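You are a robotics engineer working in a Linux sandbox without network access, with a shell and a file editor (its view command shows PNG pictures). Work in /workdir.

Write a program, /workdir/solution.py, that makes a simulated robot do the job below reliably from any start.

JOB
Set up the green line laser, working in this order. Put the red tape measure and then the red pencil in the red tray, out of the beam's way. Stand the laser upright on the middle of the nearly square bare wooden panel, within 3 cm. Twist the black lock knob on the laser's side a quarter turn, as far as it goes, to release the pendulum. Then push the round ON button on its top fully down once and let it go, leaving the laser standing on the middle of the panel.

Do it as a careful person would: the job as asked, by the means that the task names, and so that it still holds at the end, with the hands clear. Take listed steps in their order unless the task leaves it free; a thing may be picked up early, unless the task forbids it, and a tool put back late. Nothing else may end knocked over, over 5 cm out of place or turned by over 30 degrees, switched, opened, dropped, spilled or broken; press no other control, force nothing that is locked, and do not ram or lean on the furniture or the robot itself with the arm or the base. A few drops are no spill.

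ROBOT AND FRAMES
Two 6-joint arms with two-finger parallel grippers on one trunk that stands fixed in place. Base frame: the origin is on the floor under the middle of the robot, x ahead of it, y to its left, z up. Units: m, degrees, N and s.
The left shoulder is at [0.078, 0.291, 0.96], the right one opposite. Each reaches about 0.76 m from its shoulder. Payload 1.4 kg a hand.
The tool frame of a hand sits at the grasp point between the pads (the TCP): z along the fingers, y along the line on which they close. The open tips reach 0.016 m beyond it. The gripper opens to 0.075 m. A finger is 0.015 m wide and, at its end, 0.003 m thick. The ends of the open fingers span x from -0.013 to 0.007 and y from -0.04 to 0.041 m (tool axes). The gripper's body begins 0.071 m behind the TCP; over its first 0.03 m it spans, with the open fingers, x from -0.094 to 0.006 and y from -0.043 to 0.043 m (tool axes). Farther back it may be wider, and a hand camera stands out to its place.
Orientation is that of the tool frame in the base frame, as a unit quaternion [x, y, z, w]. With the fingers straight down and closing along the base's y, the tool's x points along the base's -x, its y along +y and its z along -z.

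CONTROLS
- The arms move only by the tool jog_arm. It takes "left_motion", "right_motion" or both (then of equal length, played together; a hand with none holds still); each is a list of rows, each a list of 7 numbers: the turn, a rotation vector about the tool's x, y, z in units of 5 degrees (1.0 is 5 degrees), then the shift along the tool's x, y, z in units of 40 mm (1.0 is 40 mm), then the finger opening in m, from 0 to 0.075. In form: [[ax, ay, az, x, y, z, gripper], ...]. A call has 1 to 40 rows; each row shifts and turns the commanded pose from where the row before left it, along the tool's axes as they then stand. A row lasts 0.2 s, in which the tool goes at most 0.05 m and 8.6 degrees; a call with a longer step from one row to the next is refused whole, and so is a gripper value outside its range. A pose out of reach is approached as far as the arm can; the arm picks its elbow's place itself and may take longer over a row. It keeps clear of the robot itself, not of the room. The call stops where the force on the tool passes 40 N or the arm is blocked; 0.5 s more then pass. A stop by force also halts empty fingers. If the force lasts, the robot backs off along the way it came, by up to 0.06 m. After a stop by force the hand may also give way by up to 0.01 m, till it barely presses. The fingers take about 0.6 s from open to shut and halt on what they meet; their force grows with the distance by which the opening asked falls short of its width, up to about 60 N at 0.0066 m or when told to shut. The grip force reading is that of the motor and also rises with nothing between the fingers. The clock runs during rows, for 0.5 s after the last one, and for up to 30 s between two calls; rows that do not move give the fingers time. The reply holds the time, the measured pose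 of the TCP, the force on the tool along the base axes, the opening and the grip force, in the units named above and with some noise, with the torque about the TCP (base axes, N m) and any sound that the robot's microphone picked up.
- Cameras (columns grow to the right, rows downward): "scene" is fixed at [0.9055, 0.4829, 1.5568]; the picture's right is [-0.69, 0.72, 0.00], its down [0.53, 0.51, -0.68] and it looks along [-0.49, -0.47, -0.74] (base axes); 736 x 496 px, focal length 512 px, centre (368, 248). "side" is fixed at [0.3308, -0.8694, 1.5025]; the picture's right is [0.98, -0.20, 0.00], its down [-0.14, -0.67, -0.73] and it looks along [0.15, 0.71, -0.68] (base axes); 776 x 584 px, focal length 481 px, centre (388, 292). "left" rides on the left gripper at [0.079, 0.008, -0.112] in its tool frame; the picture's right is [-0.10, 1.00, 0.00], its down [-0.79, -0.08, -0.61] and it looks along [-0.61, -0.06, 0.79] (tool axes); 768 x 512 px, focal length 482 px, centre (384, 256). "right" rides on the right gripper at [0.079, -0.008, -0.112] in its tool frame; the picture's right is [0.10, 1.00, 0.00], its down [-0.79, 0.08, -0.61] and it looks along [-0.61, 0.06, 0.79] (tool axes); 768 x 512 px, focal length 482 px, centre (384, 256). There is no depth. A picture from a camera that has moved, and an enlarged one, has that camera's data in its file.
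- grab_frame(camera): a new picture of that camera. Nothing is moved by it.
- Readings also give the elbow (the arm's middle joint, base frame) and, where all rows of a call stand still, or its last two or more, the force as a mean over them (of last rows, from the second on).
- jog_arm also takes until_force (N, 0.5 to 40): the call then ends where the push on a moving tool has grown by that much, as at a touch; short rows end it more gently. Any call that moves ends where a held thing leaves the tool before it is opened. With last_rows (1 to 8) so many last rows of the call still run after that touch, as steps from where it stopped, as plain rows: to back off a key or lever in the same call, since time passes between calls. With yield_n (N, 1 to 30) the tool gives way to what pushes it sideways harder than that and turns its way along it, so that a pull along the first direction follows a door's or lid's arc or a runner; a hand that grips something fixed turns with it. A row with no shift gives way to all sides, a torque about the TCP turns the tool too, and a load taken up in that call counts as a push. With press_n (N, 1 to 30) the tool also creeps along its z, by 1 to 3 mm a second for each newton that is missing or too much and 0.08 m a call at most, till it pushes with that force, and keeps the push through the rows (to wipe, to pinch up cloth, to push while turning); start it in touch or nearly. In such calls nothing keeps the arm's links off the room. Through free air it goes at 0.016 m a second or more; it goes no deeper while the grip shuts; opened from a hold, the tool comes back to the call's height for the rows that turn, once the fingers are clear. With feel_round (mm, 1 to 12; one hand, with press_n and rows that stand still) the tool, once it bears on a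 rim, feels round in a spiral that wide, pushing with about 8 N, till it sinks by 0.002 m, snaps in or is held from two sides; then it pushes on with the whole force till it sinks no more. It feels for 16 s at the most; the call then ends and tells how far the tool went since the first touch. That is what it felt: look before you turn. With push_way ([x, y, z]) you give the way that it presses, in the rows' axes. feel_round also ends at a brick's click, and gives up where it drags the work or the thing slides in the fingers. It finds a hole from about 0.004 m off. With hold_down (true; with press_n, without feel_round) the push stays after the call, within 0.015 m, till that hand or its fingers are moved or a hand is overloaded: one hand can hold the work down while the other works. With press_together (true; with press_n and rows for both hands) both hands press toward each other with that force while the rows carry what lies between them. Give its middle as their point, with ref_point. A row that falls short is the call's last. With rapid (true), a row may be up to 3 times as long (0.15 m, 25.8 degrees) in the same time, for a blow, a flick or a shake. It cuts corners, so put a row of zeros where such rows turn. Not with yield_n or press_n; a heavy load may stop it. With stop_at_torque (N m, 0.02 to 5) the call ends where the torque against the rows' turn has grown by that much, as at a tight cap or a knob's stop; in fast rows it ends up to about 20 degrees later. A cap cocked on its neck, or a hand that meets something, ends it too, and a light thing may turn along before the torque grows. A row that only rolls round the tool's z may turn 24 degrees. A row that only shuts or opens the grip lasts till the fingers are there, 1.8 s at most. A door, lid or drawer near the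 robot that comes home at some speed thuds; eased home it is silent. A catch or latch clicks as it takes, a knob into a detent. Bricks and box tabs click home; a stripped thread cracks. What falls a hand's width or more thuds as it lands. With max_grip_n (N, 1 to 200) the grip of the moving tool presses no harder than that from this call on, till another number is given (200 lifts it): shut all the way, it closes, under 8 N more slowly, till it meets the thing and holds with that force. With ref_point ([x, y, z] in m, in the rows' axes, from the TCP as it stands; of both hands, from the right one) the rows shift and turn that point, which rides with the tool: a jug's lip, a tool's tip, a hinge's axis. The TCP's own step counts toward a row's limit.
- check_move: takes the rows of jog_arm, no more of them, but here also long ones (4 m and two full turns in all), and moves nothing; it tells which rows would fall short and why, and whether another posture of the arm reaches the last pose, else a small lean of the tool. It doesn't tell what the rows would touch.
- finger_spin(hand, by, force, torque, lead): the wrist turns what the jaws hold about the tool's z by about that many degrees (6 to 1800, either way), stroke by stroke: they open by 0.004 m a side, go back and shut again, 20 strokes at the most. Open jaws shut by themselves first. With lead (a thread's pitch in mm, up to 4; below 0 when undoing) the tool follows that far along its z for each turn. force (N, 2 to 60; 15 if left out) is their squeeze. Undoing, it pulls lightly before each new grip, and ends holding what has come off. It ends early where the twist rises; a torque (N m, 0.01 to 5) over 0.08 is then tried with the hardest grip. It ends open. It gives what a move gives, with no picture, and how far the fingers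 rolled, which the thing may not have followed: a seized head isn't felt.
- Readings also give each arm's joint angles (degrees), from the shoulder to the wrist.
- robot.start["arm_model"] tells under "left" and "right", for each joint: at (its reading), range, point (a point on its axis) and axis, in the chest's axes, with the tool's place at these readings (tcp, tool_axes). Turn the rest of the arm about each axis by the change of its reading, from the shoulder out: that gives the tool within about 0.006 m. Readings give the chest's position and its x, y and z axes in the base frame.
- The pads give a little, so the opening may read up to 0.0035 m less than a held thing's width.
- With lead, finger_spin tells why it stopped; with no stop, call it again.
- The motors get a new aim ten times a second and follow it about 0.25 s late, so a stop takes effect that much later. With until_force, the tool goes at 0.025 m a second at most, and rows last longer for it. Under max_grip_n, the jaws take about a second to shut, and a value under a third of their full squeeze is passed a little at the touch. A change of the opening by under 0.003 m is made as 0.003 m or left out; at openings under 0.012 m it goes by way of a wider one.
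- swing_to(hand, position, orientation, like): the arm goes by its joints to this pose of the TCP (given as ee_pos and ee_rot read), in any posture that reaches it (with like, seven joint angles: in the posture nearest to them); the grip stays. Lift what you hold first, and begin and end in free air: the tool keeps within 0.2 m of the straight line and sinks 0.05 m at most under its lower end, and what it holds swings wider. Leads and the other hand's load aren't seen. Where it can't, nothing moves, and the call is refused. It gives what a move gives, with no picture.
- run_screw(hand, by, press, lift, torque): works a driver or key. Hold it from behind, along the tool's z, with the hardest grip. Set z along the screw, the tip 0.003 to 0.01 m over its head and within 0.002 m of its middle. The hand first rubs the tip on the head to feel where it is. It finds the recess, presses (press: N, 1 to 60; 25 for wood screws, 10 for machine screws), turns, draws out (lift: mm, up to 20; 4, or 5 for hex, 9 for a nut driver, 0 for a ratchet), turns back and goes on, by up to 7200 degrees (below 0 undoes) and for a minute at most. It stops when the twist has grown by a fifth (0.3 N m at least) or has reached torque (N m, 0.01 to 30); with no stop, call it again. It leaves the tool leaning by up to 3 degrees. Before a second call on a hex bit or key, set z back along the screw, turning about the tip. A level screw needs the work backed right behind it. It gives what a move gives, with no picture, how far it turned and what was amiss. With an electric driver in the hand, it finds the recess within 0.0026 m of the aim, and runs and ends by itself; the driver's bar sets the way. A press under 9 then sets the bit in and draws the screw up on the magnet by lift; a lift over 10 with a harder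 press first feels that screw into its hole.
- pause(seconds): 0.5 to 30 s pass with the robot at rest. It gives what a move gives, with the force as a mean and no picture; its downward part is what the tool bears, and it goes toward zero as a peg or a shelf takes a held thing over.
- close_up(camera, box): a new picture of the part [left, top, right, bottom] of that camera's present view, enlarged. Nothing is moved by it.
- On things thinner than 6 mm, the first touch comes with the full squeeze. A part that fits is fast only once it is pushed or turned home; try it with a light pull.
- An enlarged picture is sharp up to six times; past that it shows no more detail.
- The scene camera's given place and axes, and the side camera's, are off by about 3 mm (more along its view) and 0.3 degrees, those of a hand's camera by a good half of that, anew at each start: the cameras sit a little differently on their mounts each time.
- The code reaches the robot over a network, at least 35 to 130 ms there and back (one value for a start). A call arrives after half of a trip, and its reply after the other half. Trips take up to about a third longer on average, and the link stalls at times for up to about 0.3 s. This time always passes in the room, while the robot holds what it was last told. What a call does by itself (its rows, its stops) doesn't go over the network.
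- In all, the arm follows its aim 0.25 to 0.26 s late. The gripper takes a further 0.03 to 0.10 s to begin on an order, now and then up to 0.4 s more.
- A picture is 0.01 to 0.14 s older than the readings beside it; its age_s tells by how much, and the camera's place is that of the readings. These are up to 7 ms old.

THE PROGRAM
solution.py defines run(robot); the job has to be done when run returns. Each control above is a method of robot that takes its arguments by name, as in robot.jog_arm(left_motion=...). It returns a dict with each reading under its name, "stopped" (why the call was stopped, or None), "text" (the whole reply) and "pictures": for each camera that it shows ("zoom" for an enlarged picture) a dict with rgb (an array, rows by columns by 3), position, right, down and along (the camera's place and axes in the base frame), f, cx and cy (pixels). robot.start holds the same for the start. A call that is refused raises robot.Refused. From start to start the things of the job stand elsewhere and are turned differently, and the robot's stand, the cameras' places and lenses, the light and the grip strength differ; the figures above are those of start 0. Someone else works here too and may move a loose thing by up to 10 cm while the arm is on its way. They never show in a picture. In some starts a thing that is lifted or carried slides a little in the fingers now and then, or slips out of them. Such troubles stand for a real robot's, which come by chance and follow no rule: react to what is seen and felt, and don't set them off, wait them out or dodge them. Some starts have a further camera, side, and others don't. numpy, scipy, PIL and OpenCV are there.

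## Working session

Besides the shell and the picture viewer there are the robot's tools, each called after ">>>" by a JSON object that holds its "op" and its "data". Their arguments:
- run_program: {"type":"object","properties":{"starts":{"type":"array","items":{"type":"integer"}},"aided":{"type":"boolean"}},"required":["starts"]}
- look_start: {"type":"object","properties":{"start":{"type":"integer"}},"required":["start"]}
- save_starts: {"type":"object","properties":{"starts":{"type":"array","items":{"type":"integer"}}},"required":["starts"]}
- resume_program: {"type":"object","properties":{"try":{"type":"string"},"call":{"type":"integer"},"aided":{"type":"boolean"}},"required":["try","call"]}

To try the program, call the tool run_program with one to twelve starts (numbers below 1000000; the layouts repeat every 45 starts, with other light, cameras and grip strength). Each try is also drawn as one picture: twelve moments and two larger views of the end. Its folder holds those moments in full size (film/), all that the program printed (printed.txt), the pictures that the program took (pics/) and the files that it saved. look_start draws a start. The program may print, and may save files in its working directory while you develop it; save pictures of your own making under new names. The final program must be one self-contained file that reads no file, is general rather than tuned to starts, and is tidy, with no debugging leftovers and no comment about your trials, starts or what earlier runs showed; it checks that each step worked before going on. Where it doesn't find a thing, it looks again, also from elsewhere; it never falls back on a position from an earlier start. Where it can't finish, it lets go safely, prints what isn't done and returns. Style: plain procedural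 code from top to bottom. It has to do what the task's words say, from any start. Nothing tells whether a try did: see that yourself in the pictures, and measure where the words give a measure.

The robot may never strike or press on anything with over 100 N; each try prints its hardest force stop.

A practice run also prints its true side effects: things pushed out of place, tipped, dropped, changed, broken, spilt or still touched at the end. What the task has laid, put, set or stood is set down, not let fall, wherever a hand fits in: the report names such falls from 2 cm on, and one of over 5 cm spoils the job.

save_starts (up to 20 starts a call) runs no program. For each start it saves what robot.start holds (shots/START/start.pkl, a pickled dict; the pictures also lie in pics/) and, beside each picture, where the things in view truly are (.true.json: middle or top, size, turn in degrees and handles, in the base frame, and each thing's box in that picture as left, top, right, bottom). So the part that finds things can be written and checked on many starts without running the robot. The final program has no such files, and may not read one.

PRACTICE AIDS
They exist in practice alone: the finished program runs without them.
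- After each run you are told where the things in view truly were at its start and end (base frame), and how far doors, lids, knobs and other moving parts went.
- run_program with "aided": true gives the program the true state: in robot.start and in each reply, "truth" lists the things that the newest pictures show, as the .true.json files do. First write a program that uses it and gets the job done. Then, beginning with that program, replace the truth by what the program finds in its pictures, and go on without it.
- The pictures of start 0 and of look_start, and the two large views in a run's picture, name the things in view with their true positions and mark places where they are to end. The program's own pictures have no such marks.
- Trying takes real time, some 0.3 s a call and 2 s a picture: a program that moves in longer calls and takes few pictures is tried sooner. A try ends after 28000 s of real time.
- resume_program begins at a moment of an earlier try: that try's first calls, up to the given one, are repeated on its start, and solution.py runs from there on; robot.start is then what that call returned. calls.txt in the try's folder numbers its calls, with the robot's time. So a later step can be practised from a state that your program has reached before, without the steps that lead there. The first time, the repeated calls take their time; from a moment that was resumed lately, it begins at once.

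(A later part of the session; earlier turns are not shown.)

```bash
cd /workdir; cat > dev/common.py <<'E'
import pickle, json, glob, os
import numpy as np, cv2
def load(s):
    d=pickle.load(open(f'/workdir/shots/{s}/start.pkl','rb'))
    th={}
    for f in glob.glob(f'/workdir/shots/{s}/pics/*.true.json'):
        for t in json.load(open(f))['things']: th[t['name']]=t
    return d,th
def montage(ims,cols,size=None):
    if size: ims=[cv2.resize(i,size,interpolation=cv2.INTER_AREA) for i in ims]
    h,w=ims[0].shape[:2]
    rows=(len(ims)+cols-1)//cols
    M=np.zeros((rows*h,cols*w,3),np.uint8)
    for k,i in enumerate(ims): M[k//cols*h:k//cols*h+h,k%cols*w:k%cols*w+w]=i
    return M
def save(p,rgb): cv2.imwrite(p,rgb[...,::-1])
def label(im,t):
    im=np.ascontiguousarray(im)
    cv2.putText(im,str(t),(5,25),0,0.8,(0,0,0),4);cv2.putText(im,str(t),(5,25),0,0.8,(255,255,0),2);return im
E
cat > dev/tab2.py <<'E'
from common import *
for s in range(60):
    d,th=load(s)
    g=lambda n:('%.2f %5.2f %4d'%(*th[n]['centre'][:2],th[n]['yaw']) if n in th else 'none')
    p=d['pictures']['scene']
    print('%2d'%s,'S' if 'side' in d['pictures'] else '-', p['rgb'].shape[:2],int(p['f']),'tray',g('coffee pod tray'),'| tape',g('tape measure'),'| pen',g("carpenter's pencil"),'| pan',g('bare wood panel'),'| las',g('line laser'), th['line laser']['foot_top_z'][0])
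for k in range(0,48,12):
    save(f'/workdir/dev/m{k}.png',montage([label(cv2.resize(load(s)[0]['pictures']['scene']['rgb'],(640,432)),s) for s in range(k,k+12)],3))
E
cd dev; python3 tab2.py
```

```text
 0 S (496, 736) 512 tray 0.53 -0.45  104 | tape 0.53 -0.22    4 | pen 0.52 -0.14  180 | pan 0.53  0.07  -90 | las 0.56  0.31   58 0.72
 1 S (496, 736) 597 tray 0.46 -0.46  -88 | tape 0.54 -0.27  102 | pen 0.44 -0.08 -169 | pan 0.49  0.06 -180 | las 0.53  0.30  104 0.72
 2 S (496, 736) 582 tray 0.54 -0.43  180 | tape 0.43 -0.21  146 | pen 0.53 -0.11 -166 | pan 0.50  0.06  164 | las 0.59  0.30  -20 0.72
 3 S (496, 736) 405 tray 0.52 -0.48 -106 | tape 0.44 -0.17   66 | pen 0.58 -0.18  -90 | pan 0.53  0.07  -10 | las 0.46  0.37   62 0.72
 4 S (496, 736) 475 tray 0.49 -0.50  125 | tape 0.46 -0.24  118 | pen 0.61 -0.24 -114 | pan 0.47  0.01    7 | las 0.61  0.19 -125 0.72
 5 S (496, 736) 513 tray 0.48 -0.59    1 | tape 0.55 -0.31   -3 | pen 0.49 -0.19  174 | pan 0.48 -0.05   81 | las 0.42  0.22  110 0.72
 6 S (496, 736) 642 tray 0.54 -0.47  -85 | tape 0.66 -0.26    8 | pen 0.45 -0.13  100 | pan 0.58 -0.01   -1 | las 0.55  0.28 -176 0.72
 7 S (496, 736) 485 tray 0.48 -0.45  100 | tape 0.52 -0.21  -96 | pen 0.47 -0.14 -180 | pan 0.48  0.01 -117 | las 0.52  0.25  156 0.72
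 8 S (496, 736) 603 tray 0.54 -0.50  -92 | tape 0.59 -0.26  -44 | pen 0.44 -0.31   20 | pan 0.48 -0.05  -78 | las 0.54  0.22   12 0.72
 9 S (496, 736) 471 tray 0.47 -0.53  -82 | tape 0.41 -0.28   72 | pen 0.54 -0.27   54 | pan 0.54 -0.05   -6 | las 0.53  0.28  132 0.72
10 S (496, 736) 444 tray 0.56 -0.57  -33 | tape 0.47 -0.27   41 | pen 0.53 -0.20    3 | pan 0.54  0.01    5 | las 0.61  0.21  -99 0.72
11 S (496, 736) 681 tray 0.50 -0.41  -27 | tape 0.41 -0.17   80 | pen 0.51 -0.09  175 | pan 0.50  0.08   81 | las 0.47  0.39  176 0.72
12 S (496, 736) 681 tray 0.44 -0.45   67 | tape 0.44 -0.21   97 | pen 0.42 -0.15  178 | pan 0.48 -0.01   79 | las 0.47  0.17   99 0.72
13 S (496, 736) 681 tray 0.46 -0.43  -86 | tape 0.44 -0.23  -60 | pen 0.55 -0.15   -7 | pan 0.49 -0.01   -6 | las 0.53  0.21 -138 0.72
14 S (496, 736) 565 tray 0.57 -0.50  171 | tape 0.56 -0.31 -150 | pen 0.69 -0.14   81 | pan 0.53  0.02 -173 | las 0.57  0.24  -69 0.72
15 S (496, 736) 681 tray 0.46 -0.42   15 | tape 0.47 -0.23   81 | pen 0.47 -0.17  180 | pan 0.47  0.01   66 | las 0.41  0.23 -111 0.72
16 S (496, 736) 520 tray 0.52 -0.49  -65 | tape 0.50 -0.25   80 | pen 0.52 -0.14  180 | pan 0.56  0.00 -179 | las 0.50  0.29 -136 0.72
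17 S (496, 736) 450 tray 0.50 -0.36   86 | tape 0.50 -0.16 -166 | pen 0.47 -0.09  180 | pan 0.48  0.07  -53 | las 0.41  0.26  -81 0.72
18 S (496, 736) 630 tray 0.46 -0.40   14 | tape 0.53 -0.19   -3 | pen 0.41 -0.15   34 | pan 0.44  0.05  102 | las 0.39  0.34  167 0.72
19 S (496, 736) 550 tray 0.52 -0.38  177 | tape 0.60 -0.21   39 | pen 0.47 -0.12   88 | pan 0.60 -0.02   94 | las 0.60  0.20  -75 0.72
20 S (496, 736) 563 tray 0.55 -0.48  101 | tape 0.56 -0.22   82 | pen 0.47 -0.23  -81 | pan 0.59 -0.04  180 | las 0.66  0.14  -52 0.72
21 S (496, 736) 657 tray 0.47 -0.45 -164 | tape 0.39 -0.22  101 | pen 0.51 -0.13   11 | pan 0.48  0.04  -96 | las 0.40  0.25  169 0.72
22 S (496, 736) 576 tray 0.56 -0.44  -98 | tape 0.57 -0.18   52 | pen 0.57 -0.09 -180 | pan 0.54  0.04   78 | las 0.48  0.24  -69 0.72
23 S (496, 736) 616 tray 0.51 -0.55 -154 | tape 0.52 -0.33 -104 | pen 0.53 -0.20  178 | pan 0.46 -0.04   -1 | las 0.46  0.21  -29 0.72
24 S (496, 736) 534 tray 0.49 -0.42  -52 | tape 0.58 -0.17   32 | pen 0.45 -0.03  -10 | pan 0.50  0.13  -81 | las 0.44  0.39   70 0.72
25 S (496, 736) 426 tray 0.56 -0.39  -20 | tape 0.60 -0.16  -12 | pen 0.57 -0.09  180 | pan 0.54  0.05   65 | las 0.49  0.29  109 0.72
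26 S (496, 736) 479 tray 0.45 -0.55   43 | tape 0.39 -0.27  -19 | pen 0.48 -0.20  180 | pan 0.47 -0.02  -10 | las 0.41  0.23  137 0.72
27 S (496, 736) 681 tray 0.03 -0.63  146 | tape 0.18 -0.46   78 | pen 0.24 -0.42  131 | pan 0.29 -0.30   45 | las 0.43 -0.12  -22 0.72
28 S (496, 736) 420 tray 0.50 -0.50  170 | tape 0.56 -0.31   41 | pen 0.43 -0.23 -103 | pan 0.50 -0.03  -89 | las 0.41  0.21  -11 0.72
29 S (496, 736) 460 tray 0.53 -0.52    2 | tape 0.53 -0.22  139 | pen 0.62 -0.14  171 | pan 0.58  0.07   53 | las 0.50  0.28   75 0.72
30 S (496, 736) 681 tray 0.47 -0.51 -174 | tape 0.47 -0.31 -137 | pen 0.44 -0.18    2 | pan 0.45 -0.04  -76 | las 0.53  0.18   16 0.72
31 S (496, 736) 567 tray 0.52 -0.40  180 | tape 0.56 -0.23  108 | pen 0.48 -0.14  176 | pan 0.52  0.03  106 | las 0.60  0.30  158 0.72
32 S (496, 736) 439 tray 0.50 -0.50  -48 | tape 0.61 -0.27  -68 | pen 0.44 -0.23   20 | pan 0.50 -0.05  -15 | las 0.57  0.23  -69 0.72
33 S (496, 736) 439 tray 0.47 -0.44  123 | tape 0.44 -0.12 -111 | pen 0.55 -0.14  -67 | pan 0.46  0.07  -92 | las 0.39  0.27   98 0.72
34 S (496, 736) 599 tray 0.47 -0.43  -24 | tape 0.49 -0.21 -158 | pen 0.40 -0.19  107 | pan 0.46  0.04  -91 | las 0.41  0.23  -55 0.72
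35 S (496, 736) 531 tray 0.56 -0.54  162 | tape 0.51 -0.31 -163 | pen 0.55 -0.21 -171 | pan 0.56 -0.04   88 | las 0.50  0.14   79 0.72
36 S (496, 736) 519 tray 0.54 -0.43  -75 | tape 0.44 -0.22   25 | pen 0.60 -0.17  -72 | pan 0.53  0.05   -7 | las 0.43  0.36  153 0.72
37 S (496, 736) 576 tray 0.55 -0.44  -92 | tape 0.52 -0.13   41 | pen 0.62 -0.19   86 | pan 0.52  0.07  -83 | las 0.65  0.26  -55 0.72
38 S (496, 736) 637 tray 0.52 -0.42  177 | tape 0.42 -0.18  -32 | pen 0.57 -0.16    0 | pan 0.56  0.06  170 | las 0.42  0.30  173 0.72
39 S (496, 736) 619 tray 0.52 -0.46  179 | tape 0.64 -0.29  -48 | pen 0.61 -0.18   10 | pan 0.53 -0.02   97 | las 0.53  0.19 -175 0.72
40 S (496, 736) 585 tray 0.47 -0.50    6 | tape 0.41 -0.27  -45 | pen 0.55 -0.09   86 | pan 0.41 -0.01    7 | las 0.45  0.35   10 0.72
41 S (496, 736) 442 tray 0.61 -0.41  -91 | tape 0.47 -0.19   95 | pen 0.62 -0.22 -171 | pan 0.59  0.10   59 | las 0.48  0.32 -147 0.72
42 S (496, 736) 584 tray 0.48 -0.59 -109 | tape 0.50 -0.39 -180 | pen 0.40 -0.20    0 | pan 0.45 -0.03  -53 | las 0.40  0.24  -25 0.72
43 S (496, 736) 596 tray 0.52 -0.50 -178 | tape 0.51 -0.32  165 | pen 0.46 -0.20   -3 | pan 0.48 -0.03    4 | las 0.60  0.18 -155 0.72
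44 S (496, 736) 660 tray 0.49 -0.42  177 | tape 0.48 -0.23  162 | pen 0.49 -0.14  162 | pan 0.53  0.05   69 | las 0.48  0.30  -70 0.72
45 S (496, 736) 612 tray 0.53 -0.45  104 | tape 0.53 -0.22    4 | pen 0.52 -0.14  180 | pan 0.53  0.07  -90 | las 0.56  0.31   58 0.72
46 S (496, 736) 606 tray 0.46 -0.46  -88 | tape 0.54 -0.27  102 | pen 0.43 -0.08 -169 | pan 0.49  0.06  180 | las 0.53  0.30  104 0.72
47 S (496, 736) 574 tray 0.54 -0.43  180 | tape 0.43 -0.21  146 | pen 0.53 -0.11 -166 | pan 0.50  0.06  164 | las 0.59  0.30  -20 0.72
48 S (496, 736) 579 tray 0.52 -0.48 -106 | tape 0.44 -0.17   66 | pen 0.58 -0.18  -90 | pan 0.53  0.07  -10 | las 0.46  0.37   62 0.72
49 S (496, 736) 494 tray 0.49 -0.50  125 | tape 0.46 -0.24  118 | pen 0.61 -0.24 -114 | pan 0.47  0.01    7 | las 0.61  0.19 -125 0.72
50 S (496, 736) 509 tray 0.48 -0.59    1 | tape 0.55 -0.31   -3 | pen 0.49 -0.19  174 | pan 0.48 -0.05   81 | las 0.42  0.22  110 0.72
51 S (496, 736) 425 tray 0.54 -0.47  -85 | tape 0.66 -0.26    8 | pen 0.45 -0.13  100 | pan 0.58 -0.01   -1 | las 0.55  0.28 -176 0.72
52 S (496, 736) 605 tray 0.48 -0.45  100 | tape 0.52 -0.21  -96 | pen 0.47 -0.14  180 | pan 0.48  0.01 -117 | las 0.52  0.25  156 0.72
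53 S (496, 736) 616 tray 0.54 -0.50  -92 | tape 0.59 -0.26  -44 | pen 0.44 -0.31   20 | pan 0.48 -0.05  -78 | las 0.54  0.22   12 0.72
54 S (496, 736) 451 tray 0.47 -0.53  -82 | tape 0.41 -0.28   72 | pen 0.54 -0.27   54 | pan 0.54 -0.05   -6 | las 0.53  0.28  132 0.72
55 S (496, 736) 584 tray 0.56 -0.57  -33 | tape 0.47 -0.27   41 | pen 0.53 -0.20    3 | pan 0.54  0.01    5 | las 0.61  0.21  -99 0.72
56 S (496, 736) 408 tray 0.50 -0.41  -27 | tape 0.41 -0.17   80 | pen 0.51 -0.09  175 | pan 0.50  0.08   81 | las 0.47  0.39  176 0.72
57 S (496, 736) 541 tray 0.44 -0.45   67 | tape 0.44 -0.21   97 | pen 0.42 -0.15  178 | pan 0.48 -0.01   79 | las 0.47  0.17   99 0.72
58 S (496, 736) 681 tray 0.46 -0.43  -86 | tape 0.44 -0.23  -60 | pen 0.55 -0.15   -8 | pan 0.49 -0.01   -6 | las 0.53  0.21 -138 0.72
59 S (496, 736) 600 tray 0.57 -0.50  171 | tape 0.56 -0.31 -150 | pen 0.69 -0.14   81 | pan 0.53  0.02 -173 | las 0.57  0.24  -69 0.72
```

View /workdir/dev/m0.png

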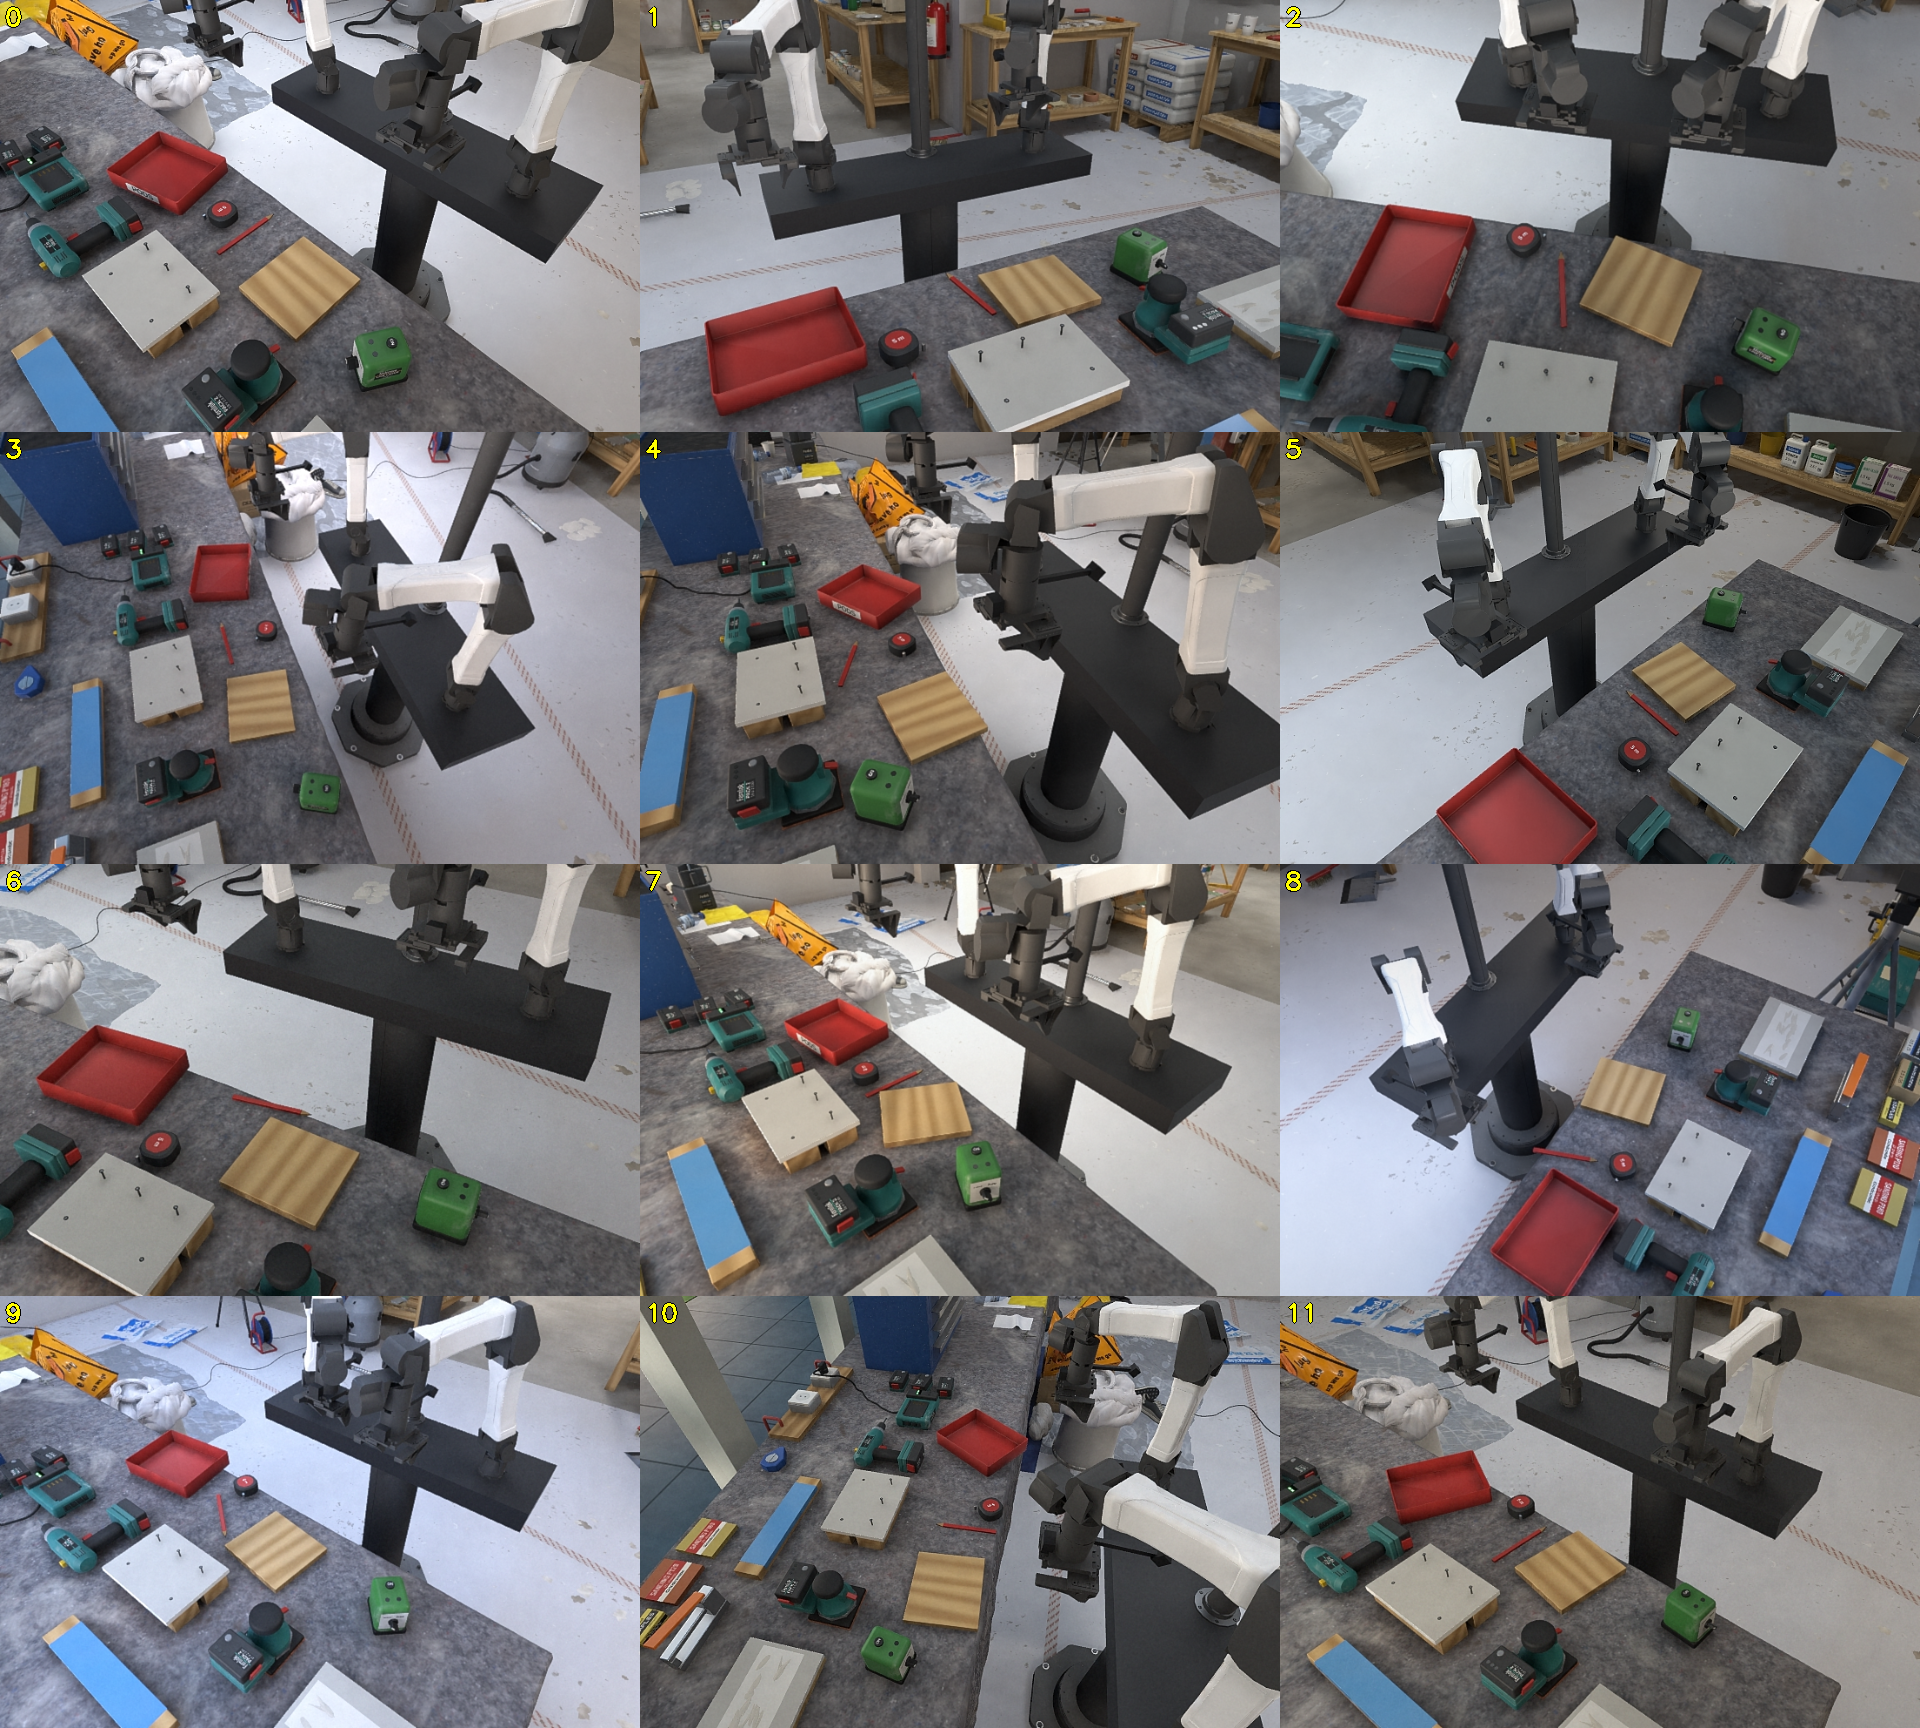

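View /workdir/dev/m12.png

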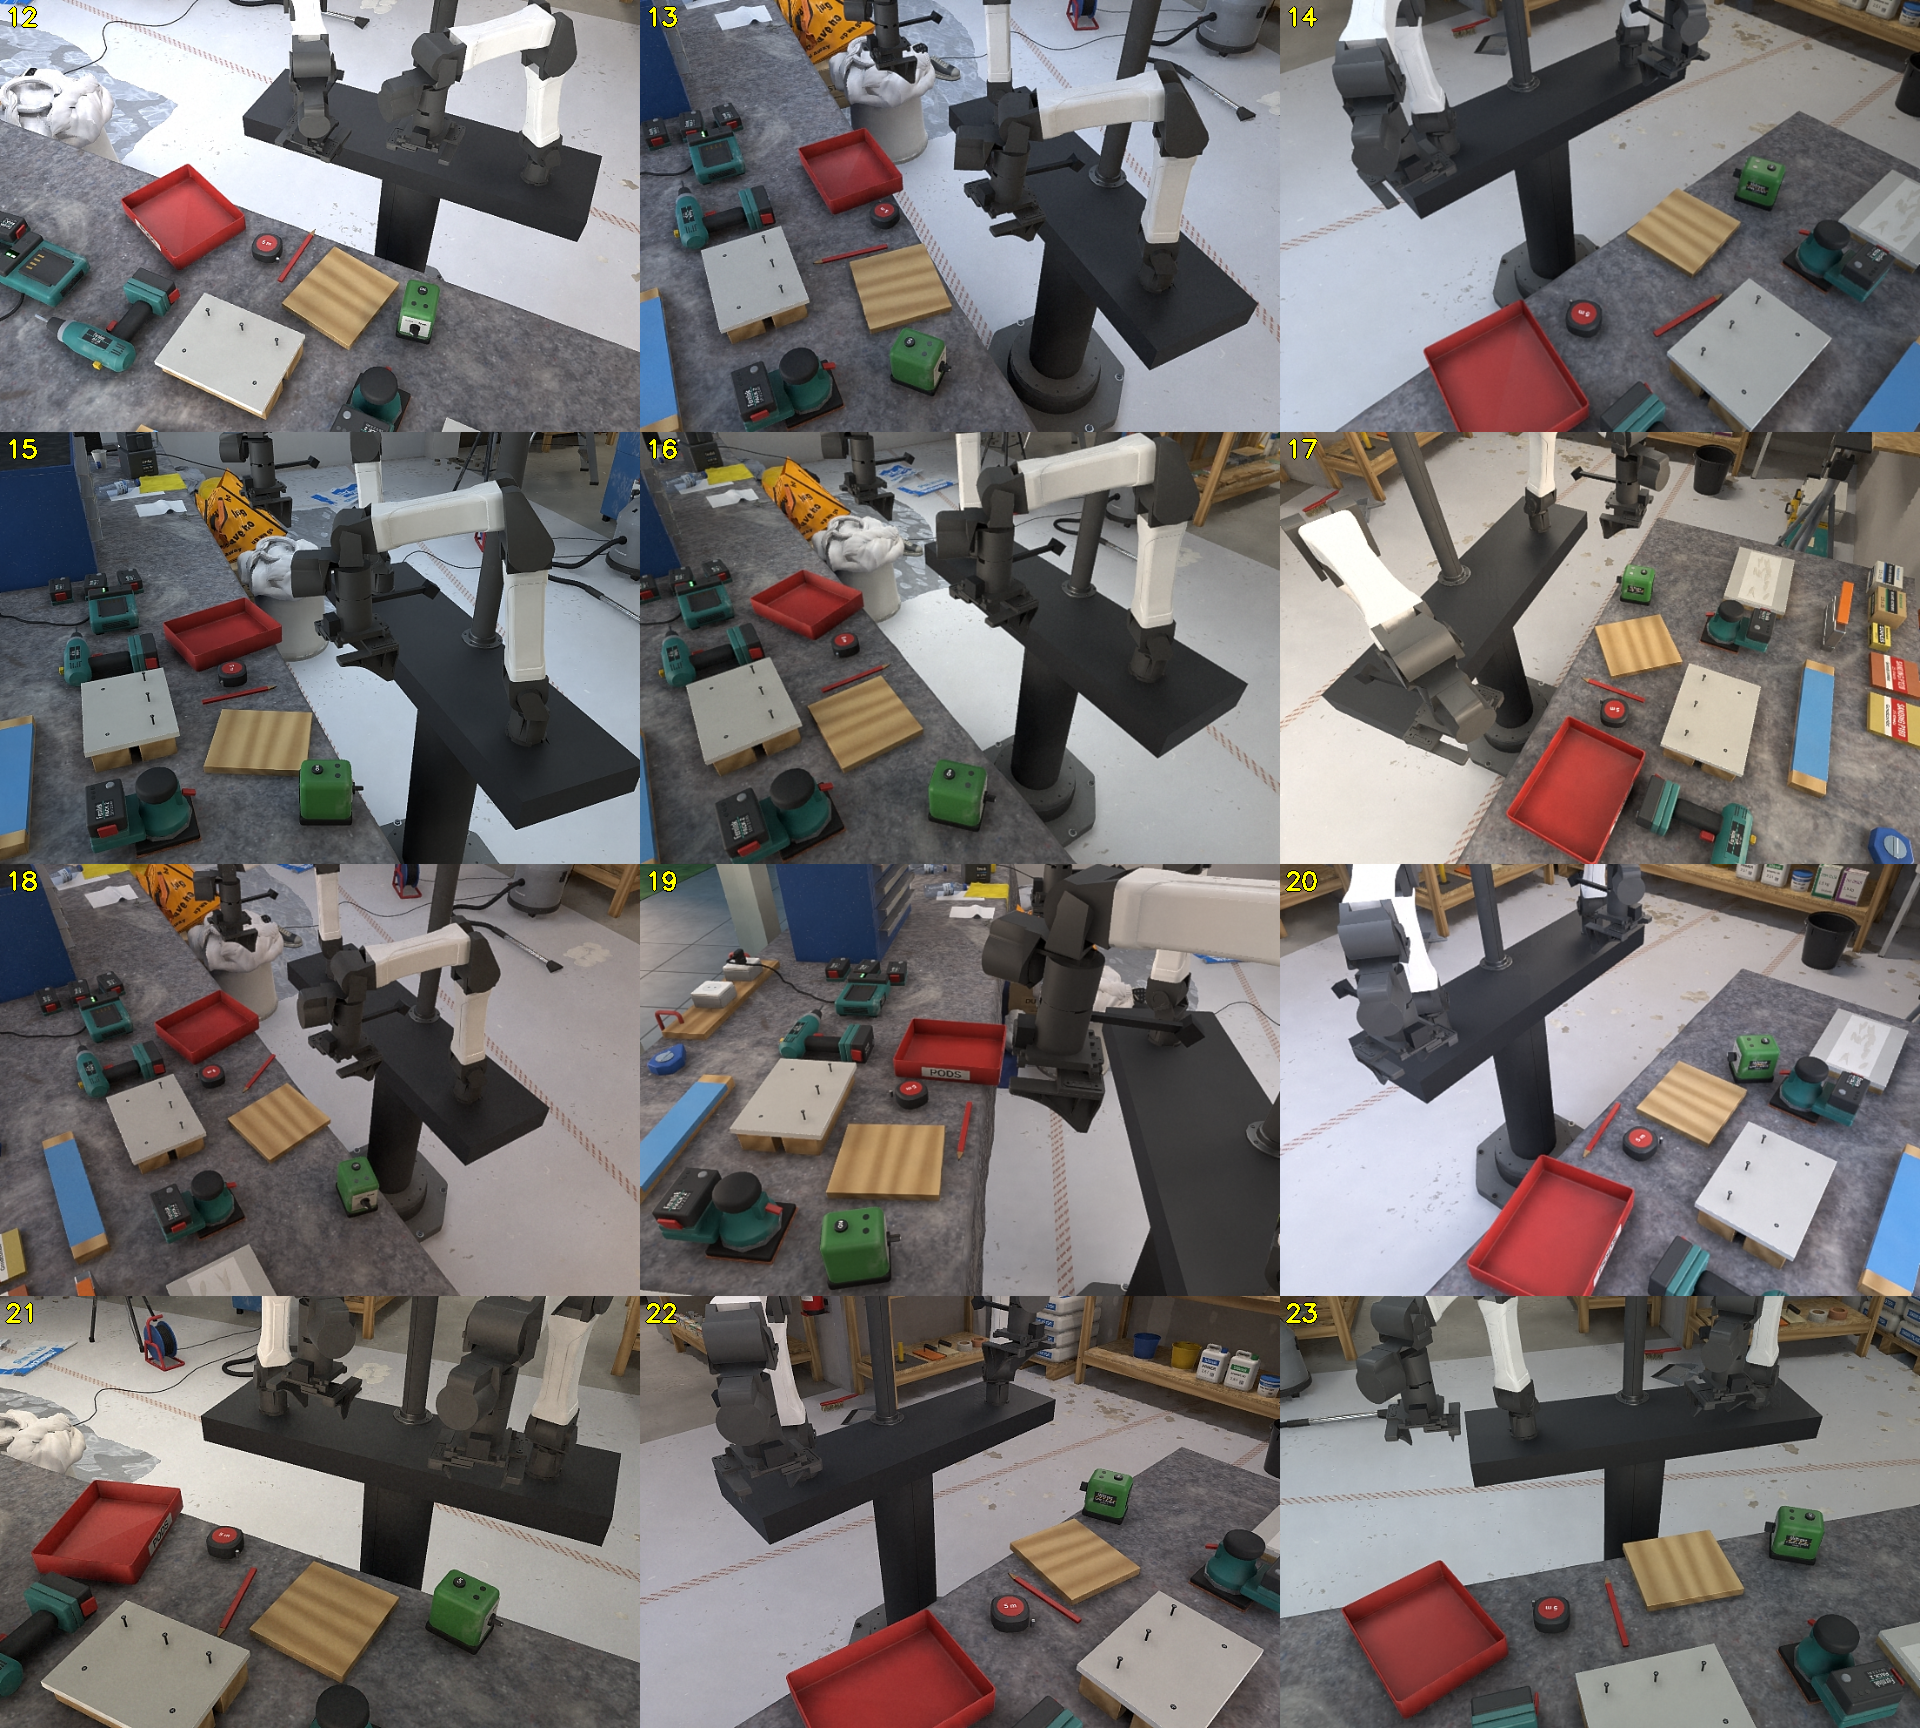

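View /workdir/dev/m24.png

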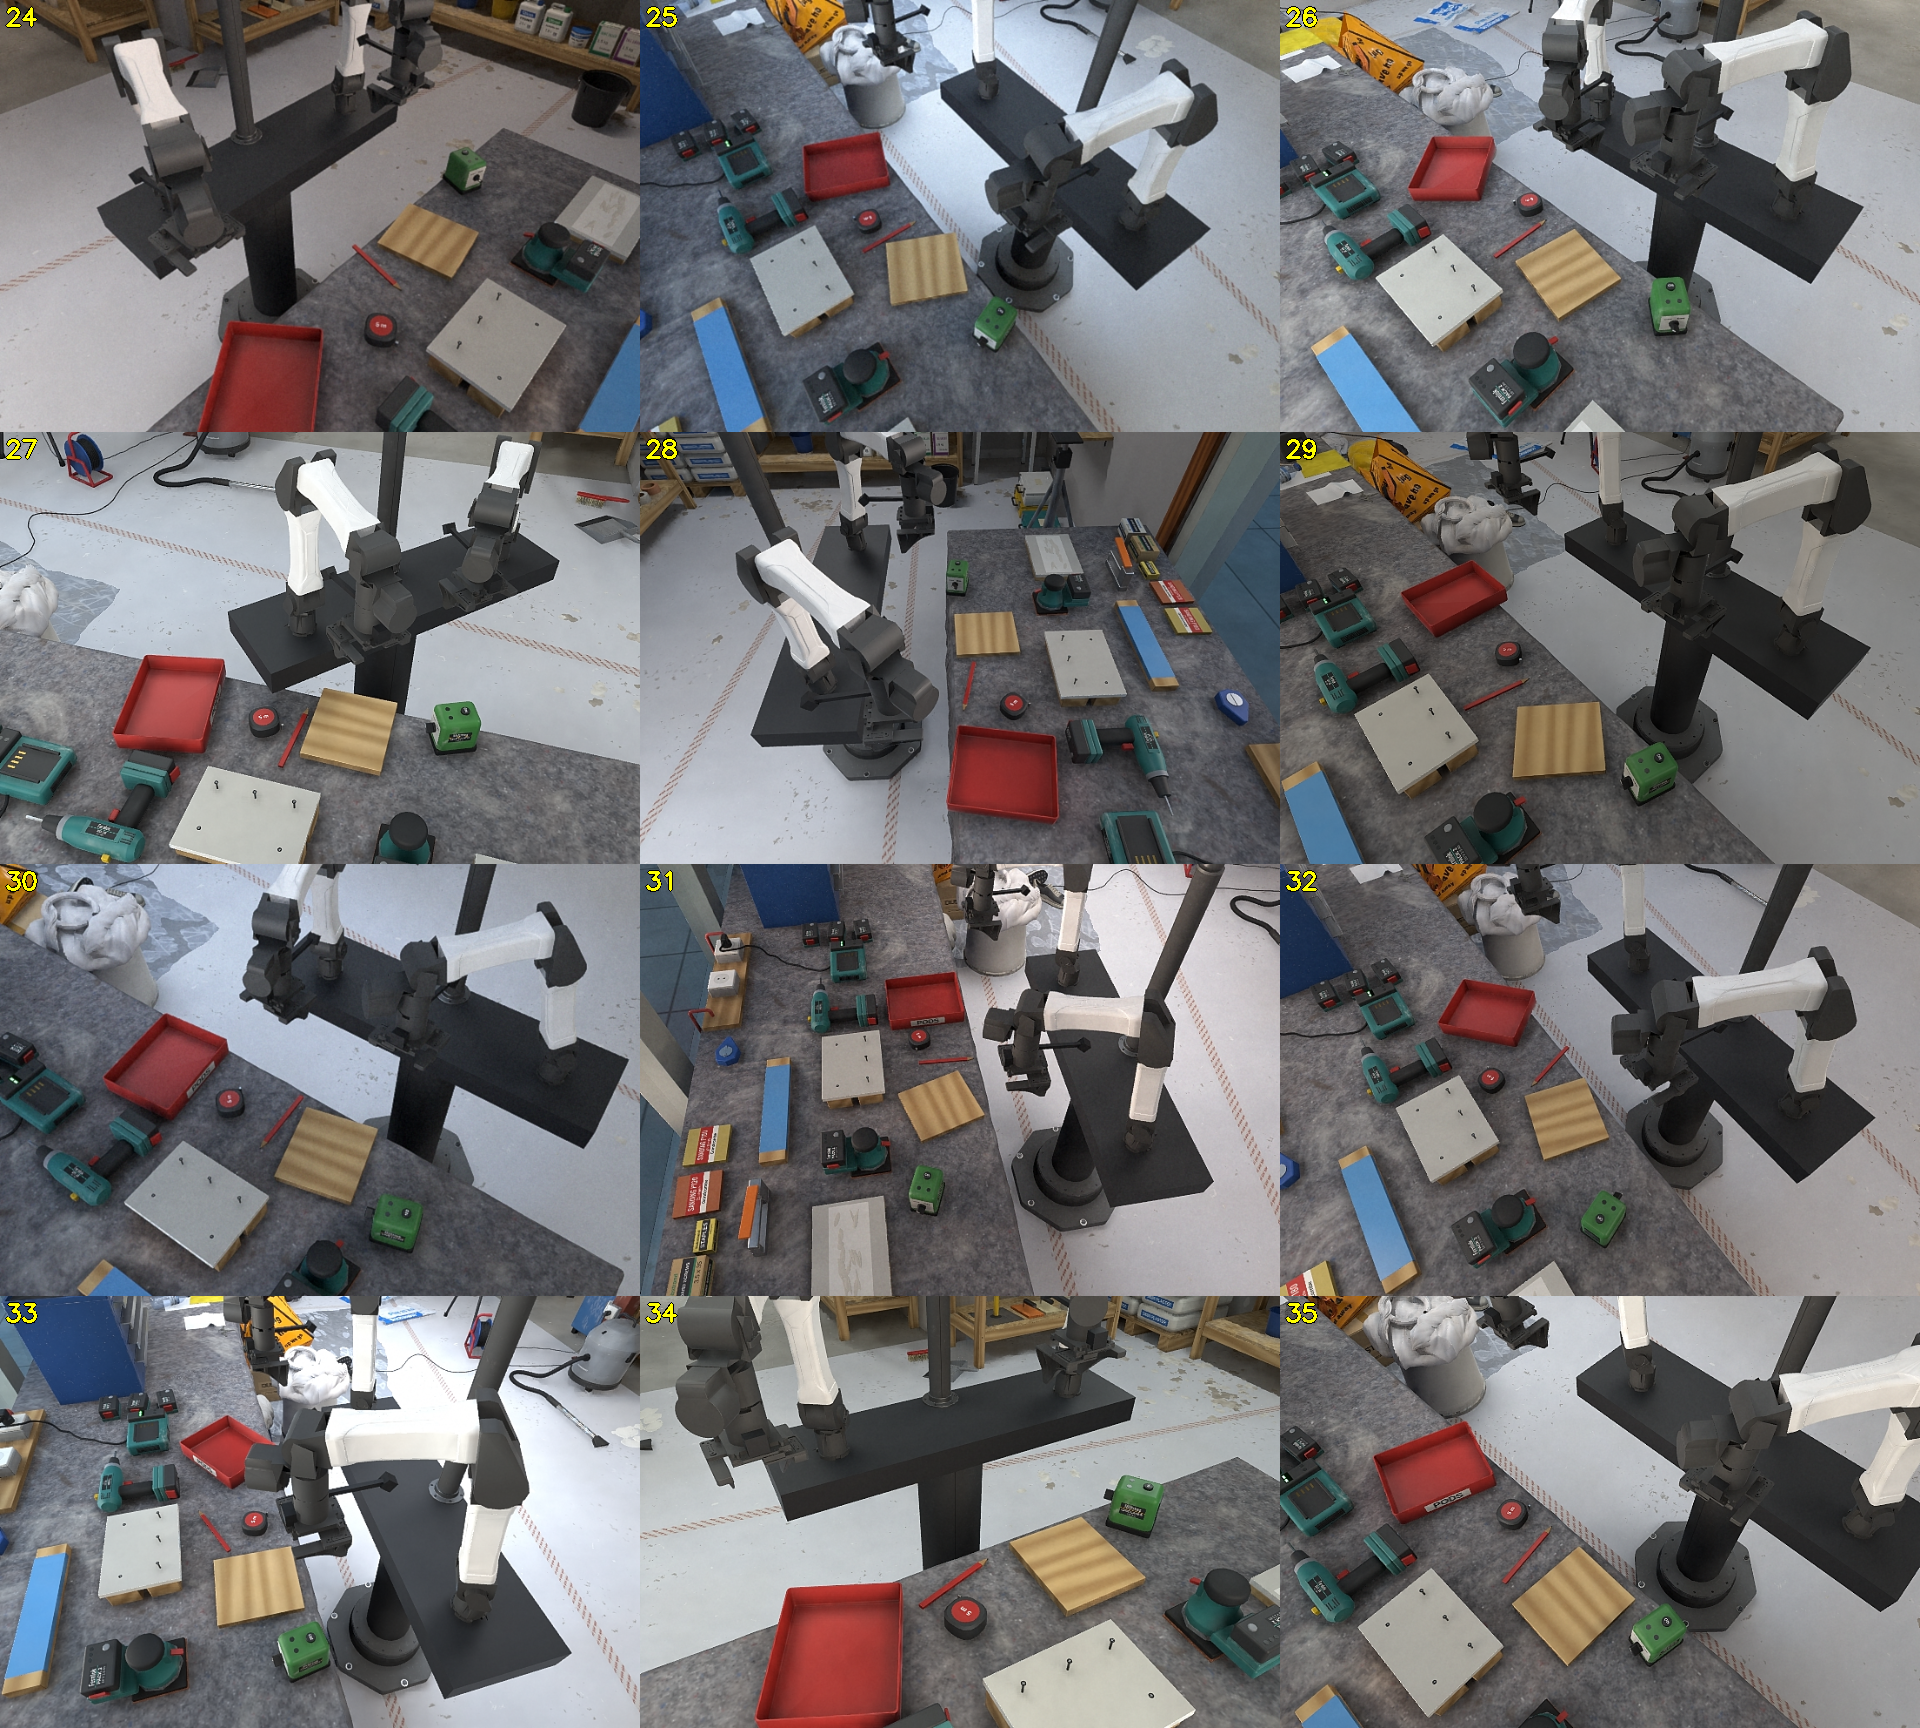

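View /workdir/dev/m36.png

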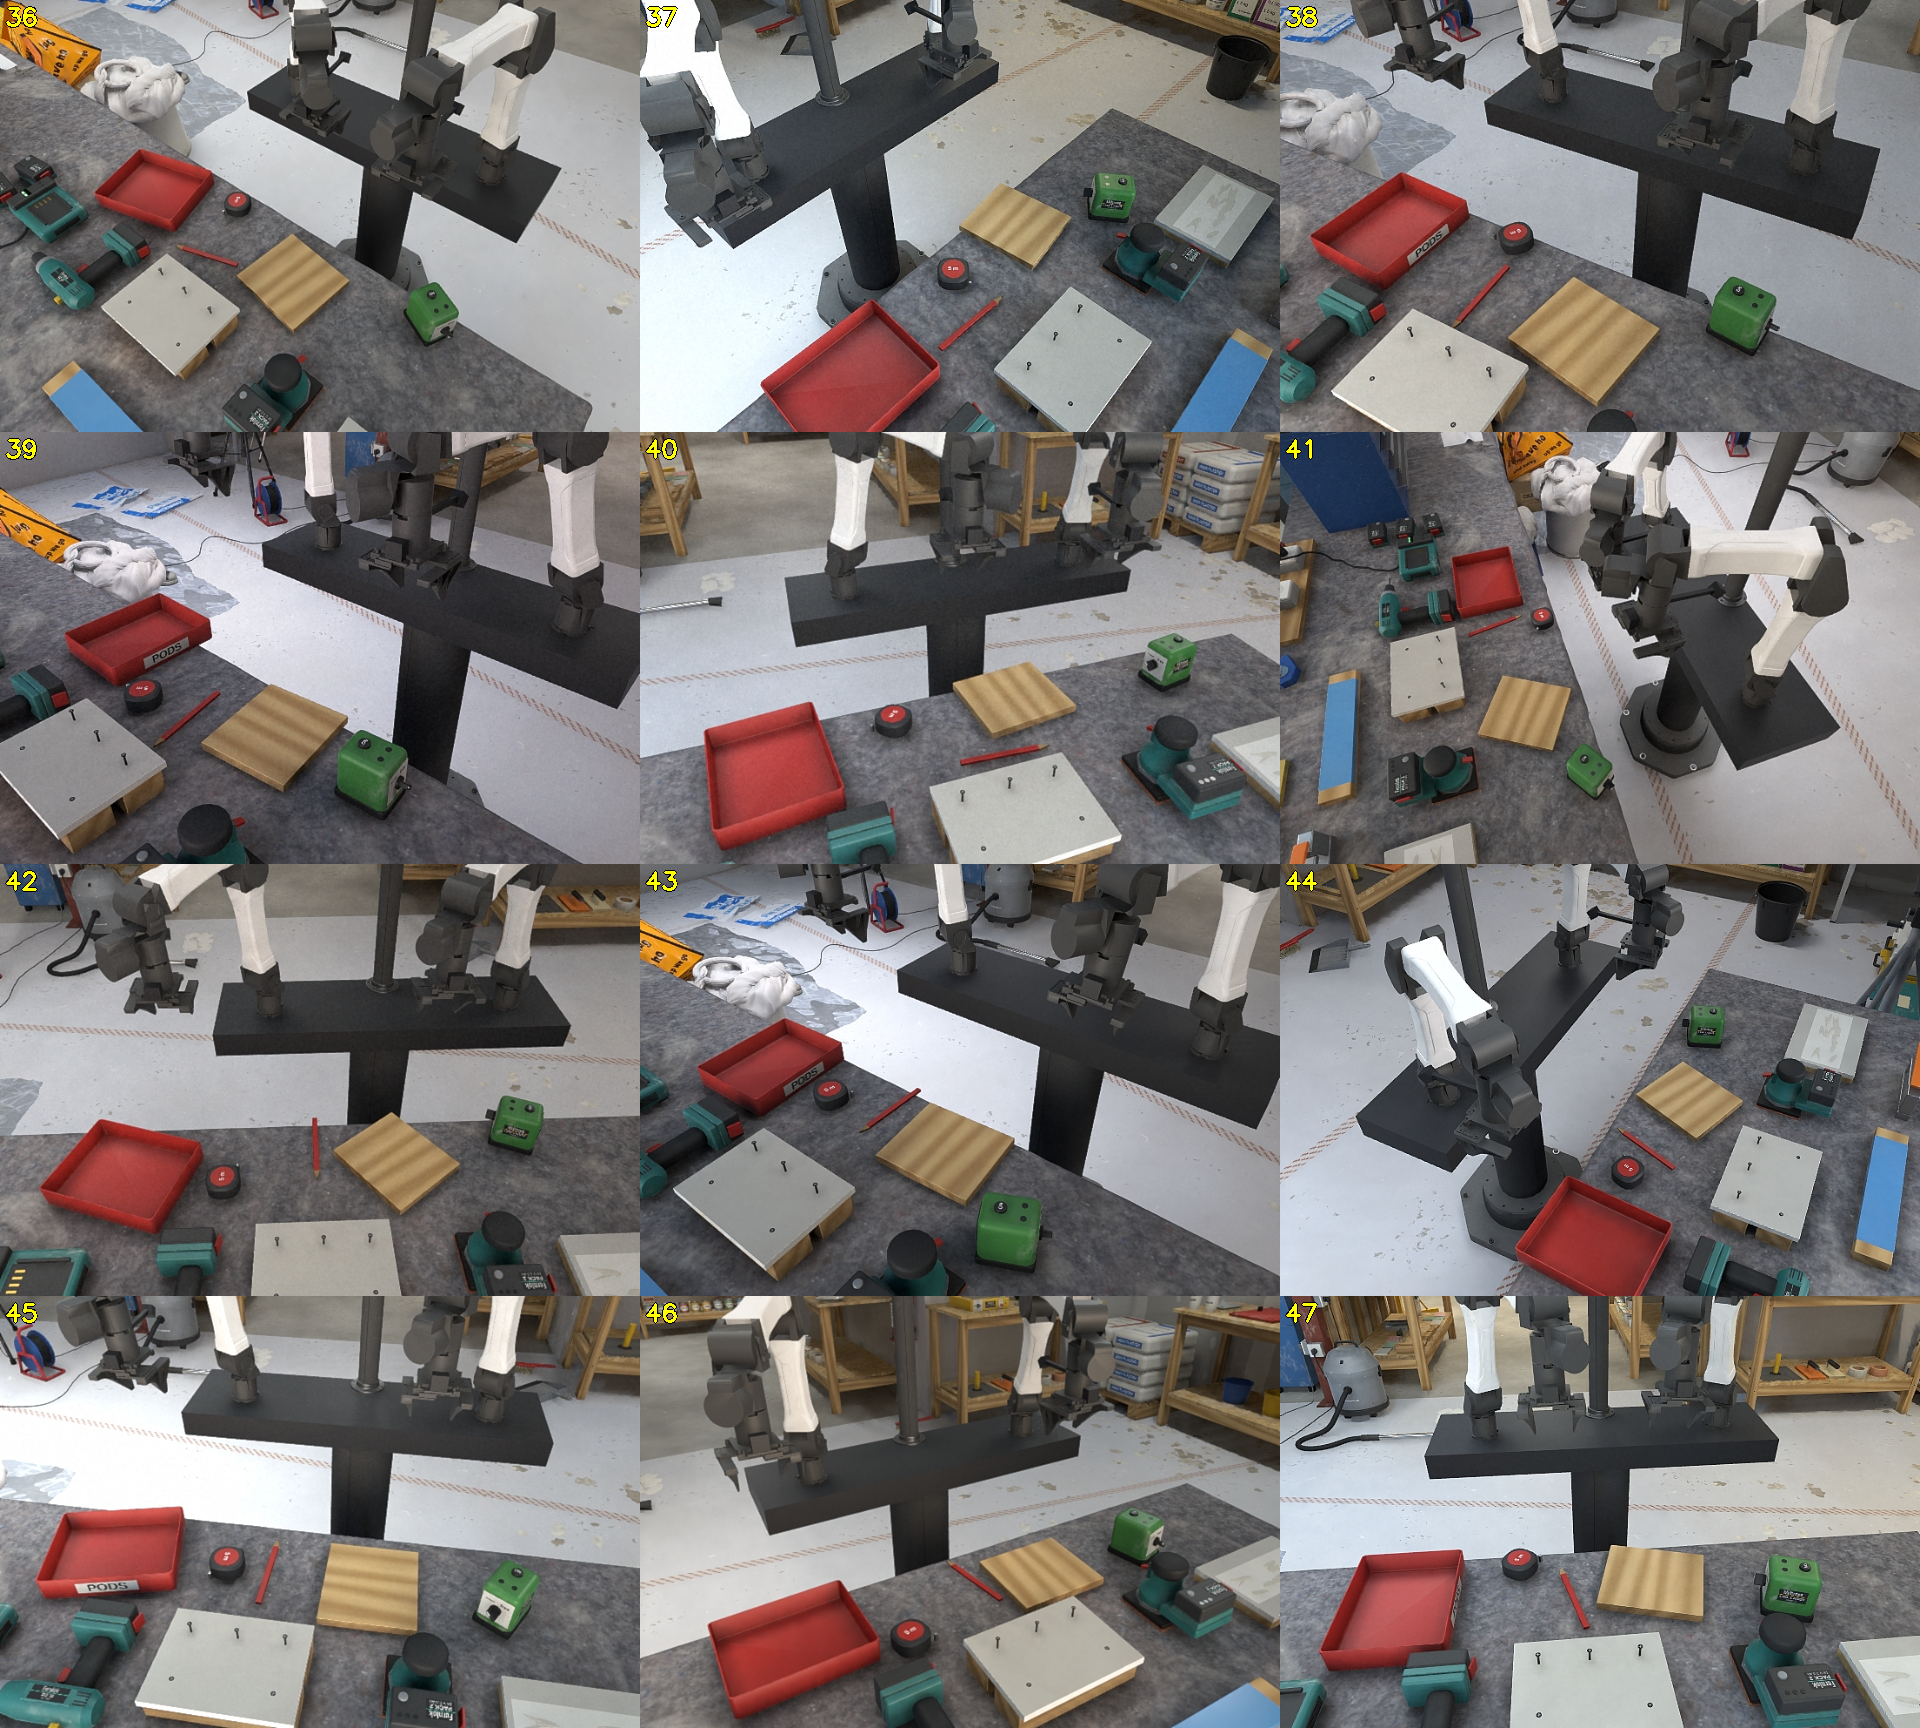

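```bash
cd /workdir; cat > solution.py <<'E'
import numpy as np, cv2, pickle
def proj(p,X):
    d=np.asarray(X)-p['position']
    z=d@p['along']
    return np.array([p['cx']+p['f']*(d@p['right'])/z,p['cy']+p['f']*(d@p['down'])/z])
def run(robot):
    s=robot.start
    print(type(s['truth']), s['truth'])
    print([m for m in dir(robot) if not m.startswith('_')])
    th={t['name']:t for t in s['truth']}
    out={}
    for cam in ('scene','side'):
        p=s['pictures'][cam]
        for n in ('line laser','tape measure'):
            u,v=proj(p,th[n]['centre'])
            r=robot.close_up(camera=cam,box=[int(u-60),int(v-45),int(u+60),int(v+45)])
            z=r['pictures']['zoom']
            print(cam,n,r['time_s'] if 'time_s' in r else None,list(r.keys()),z['rgb'].shape,z['f'],z['cx'],z['cy'],z['along'],p['along'])
            out[cam,n]=z
    print(r['text'])
    pickle.dump(out,open('zooms.pkl','wb'))
E
```

```text
(no output)
```

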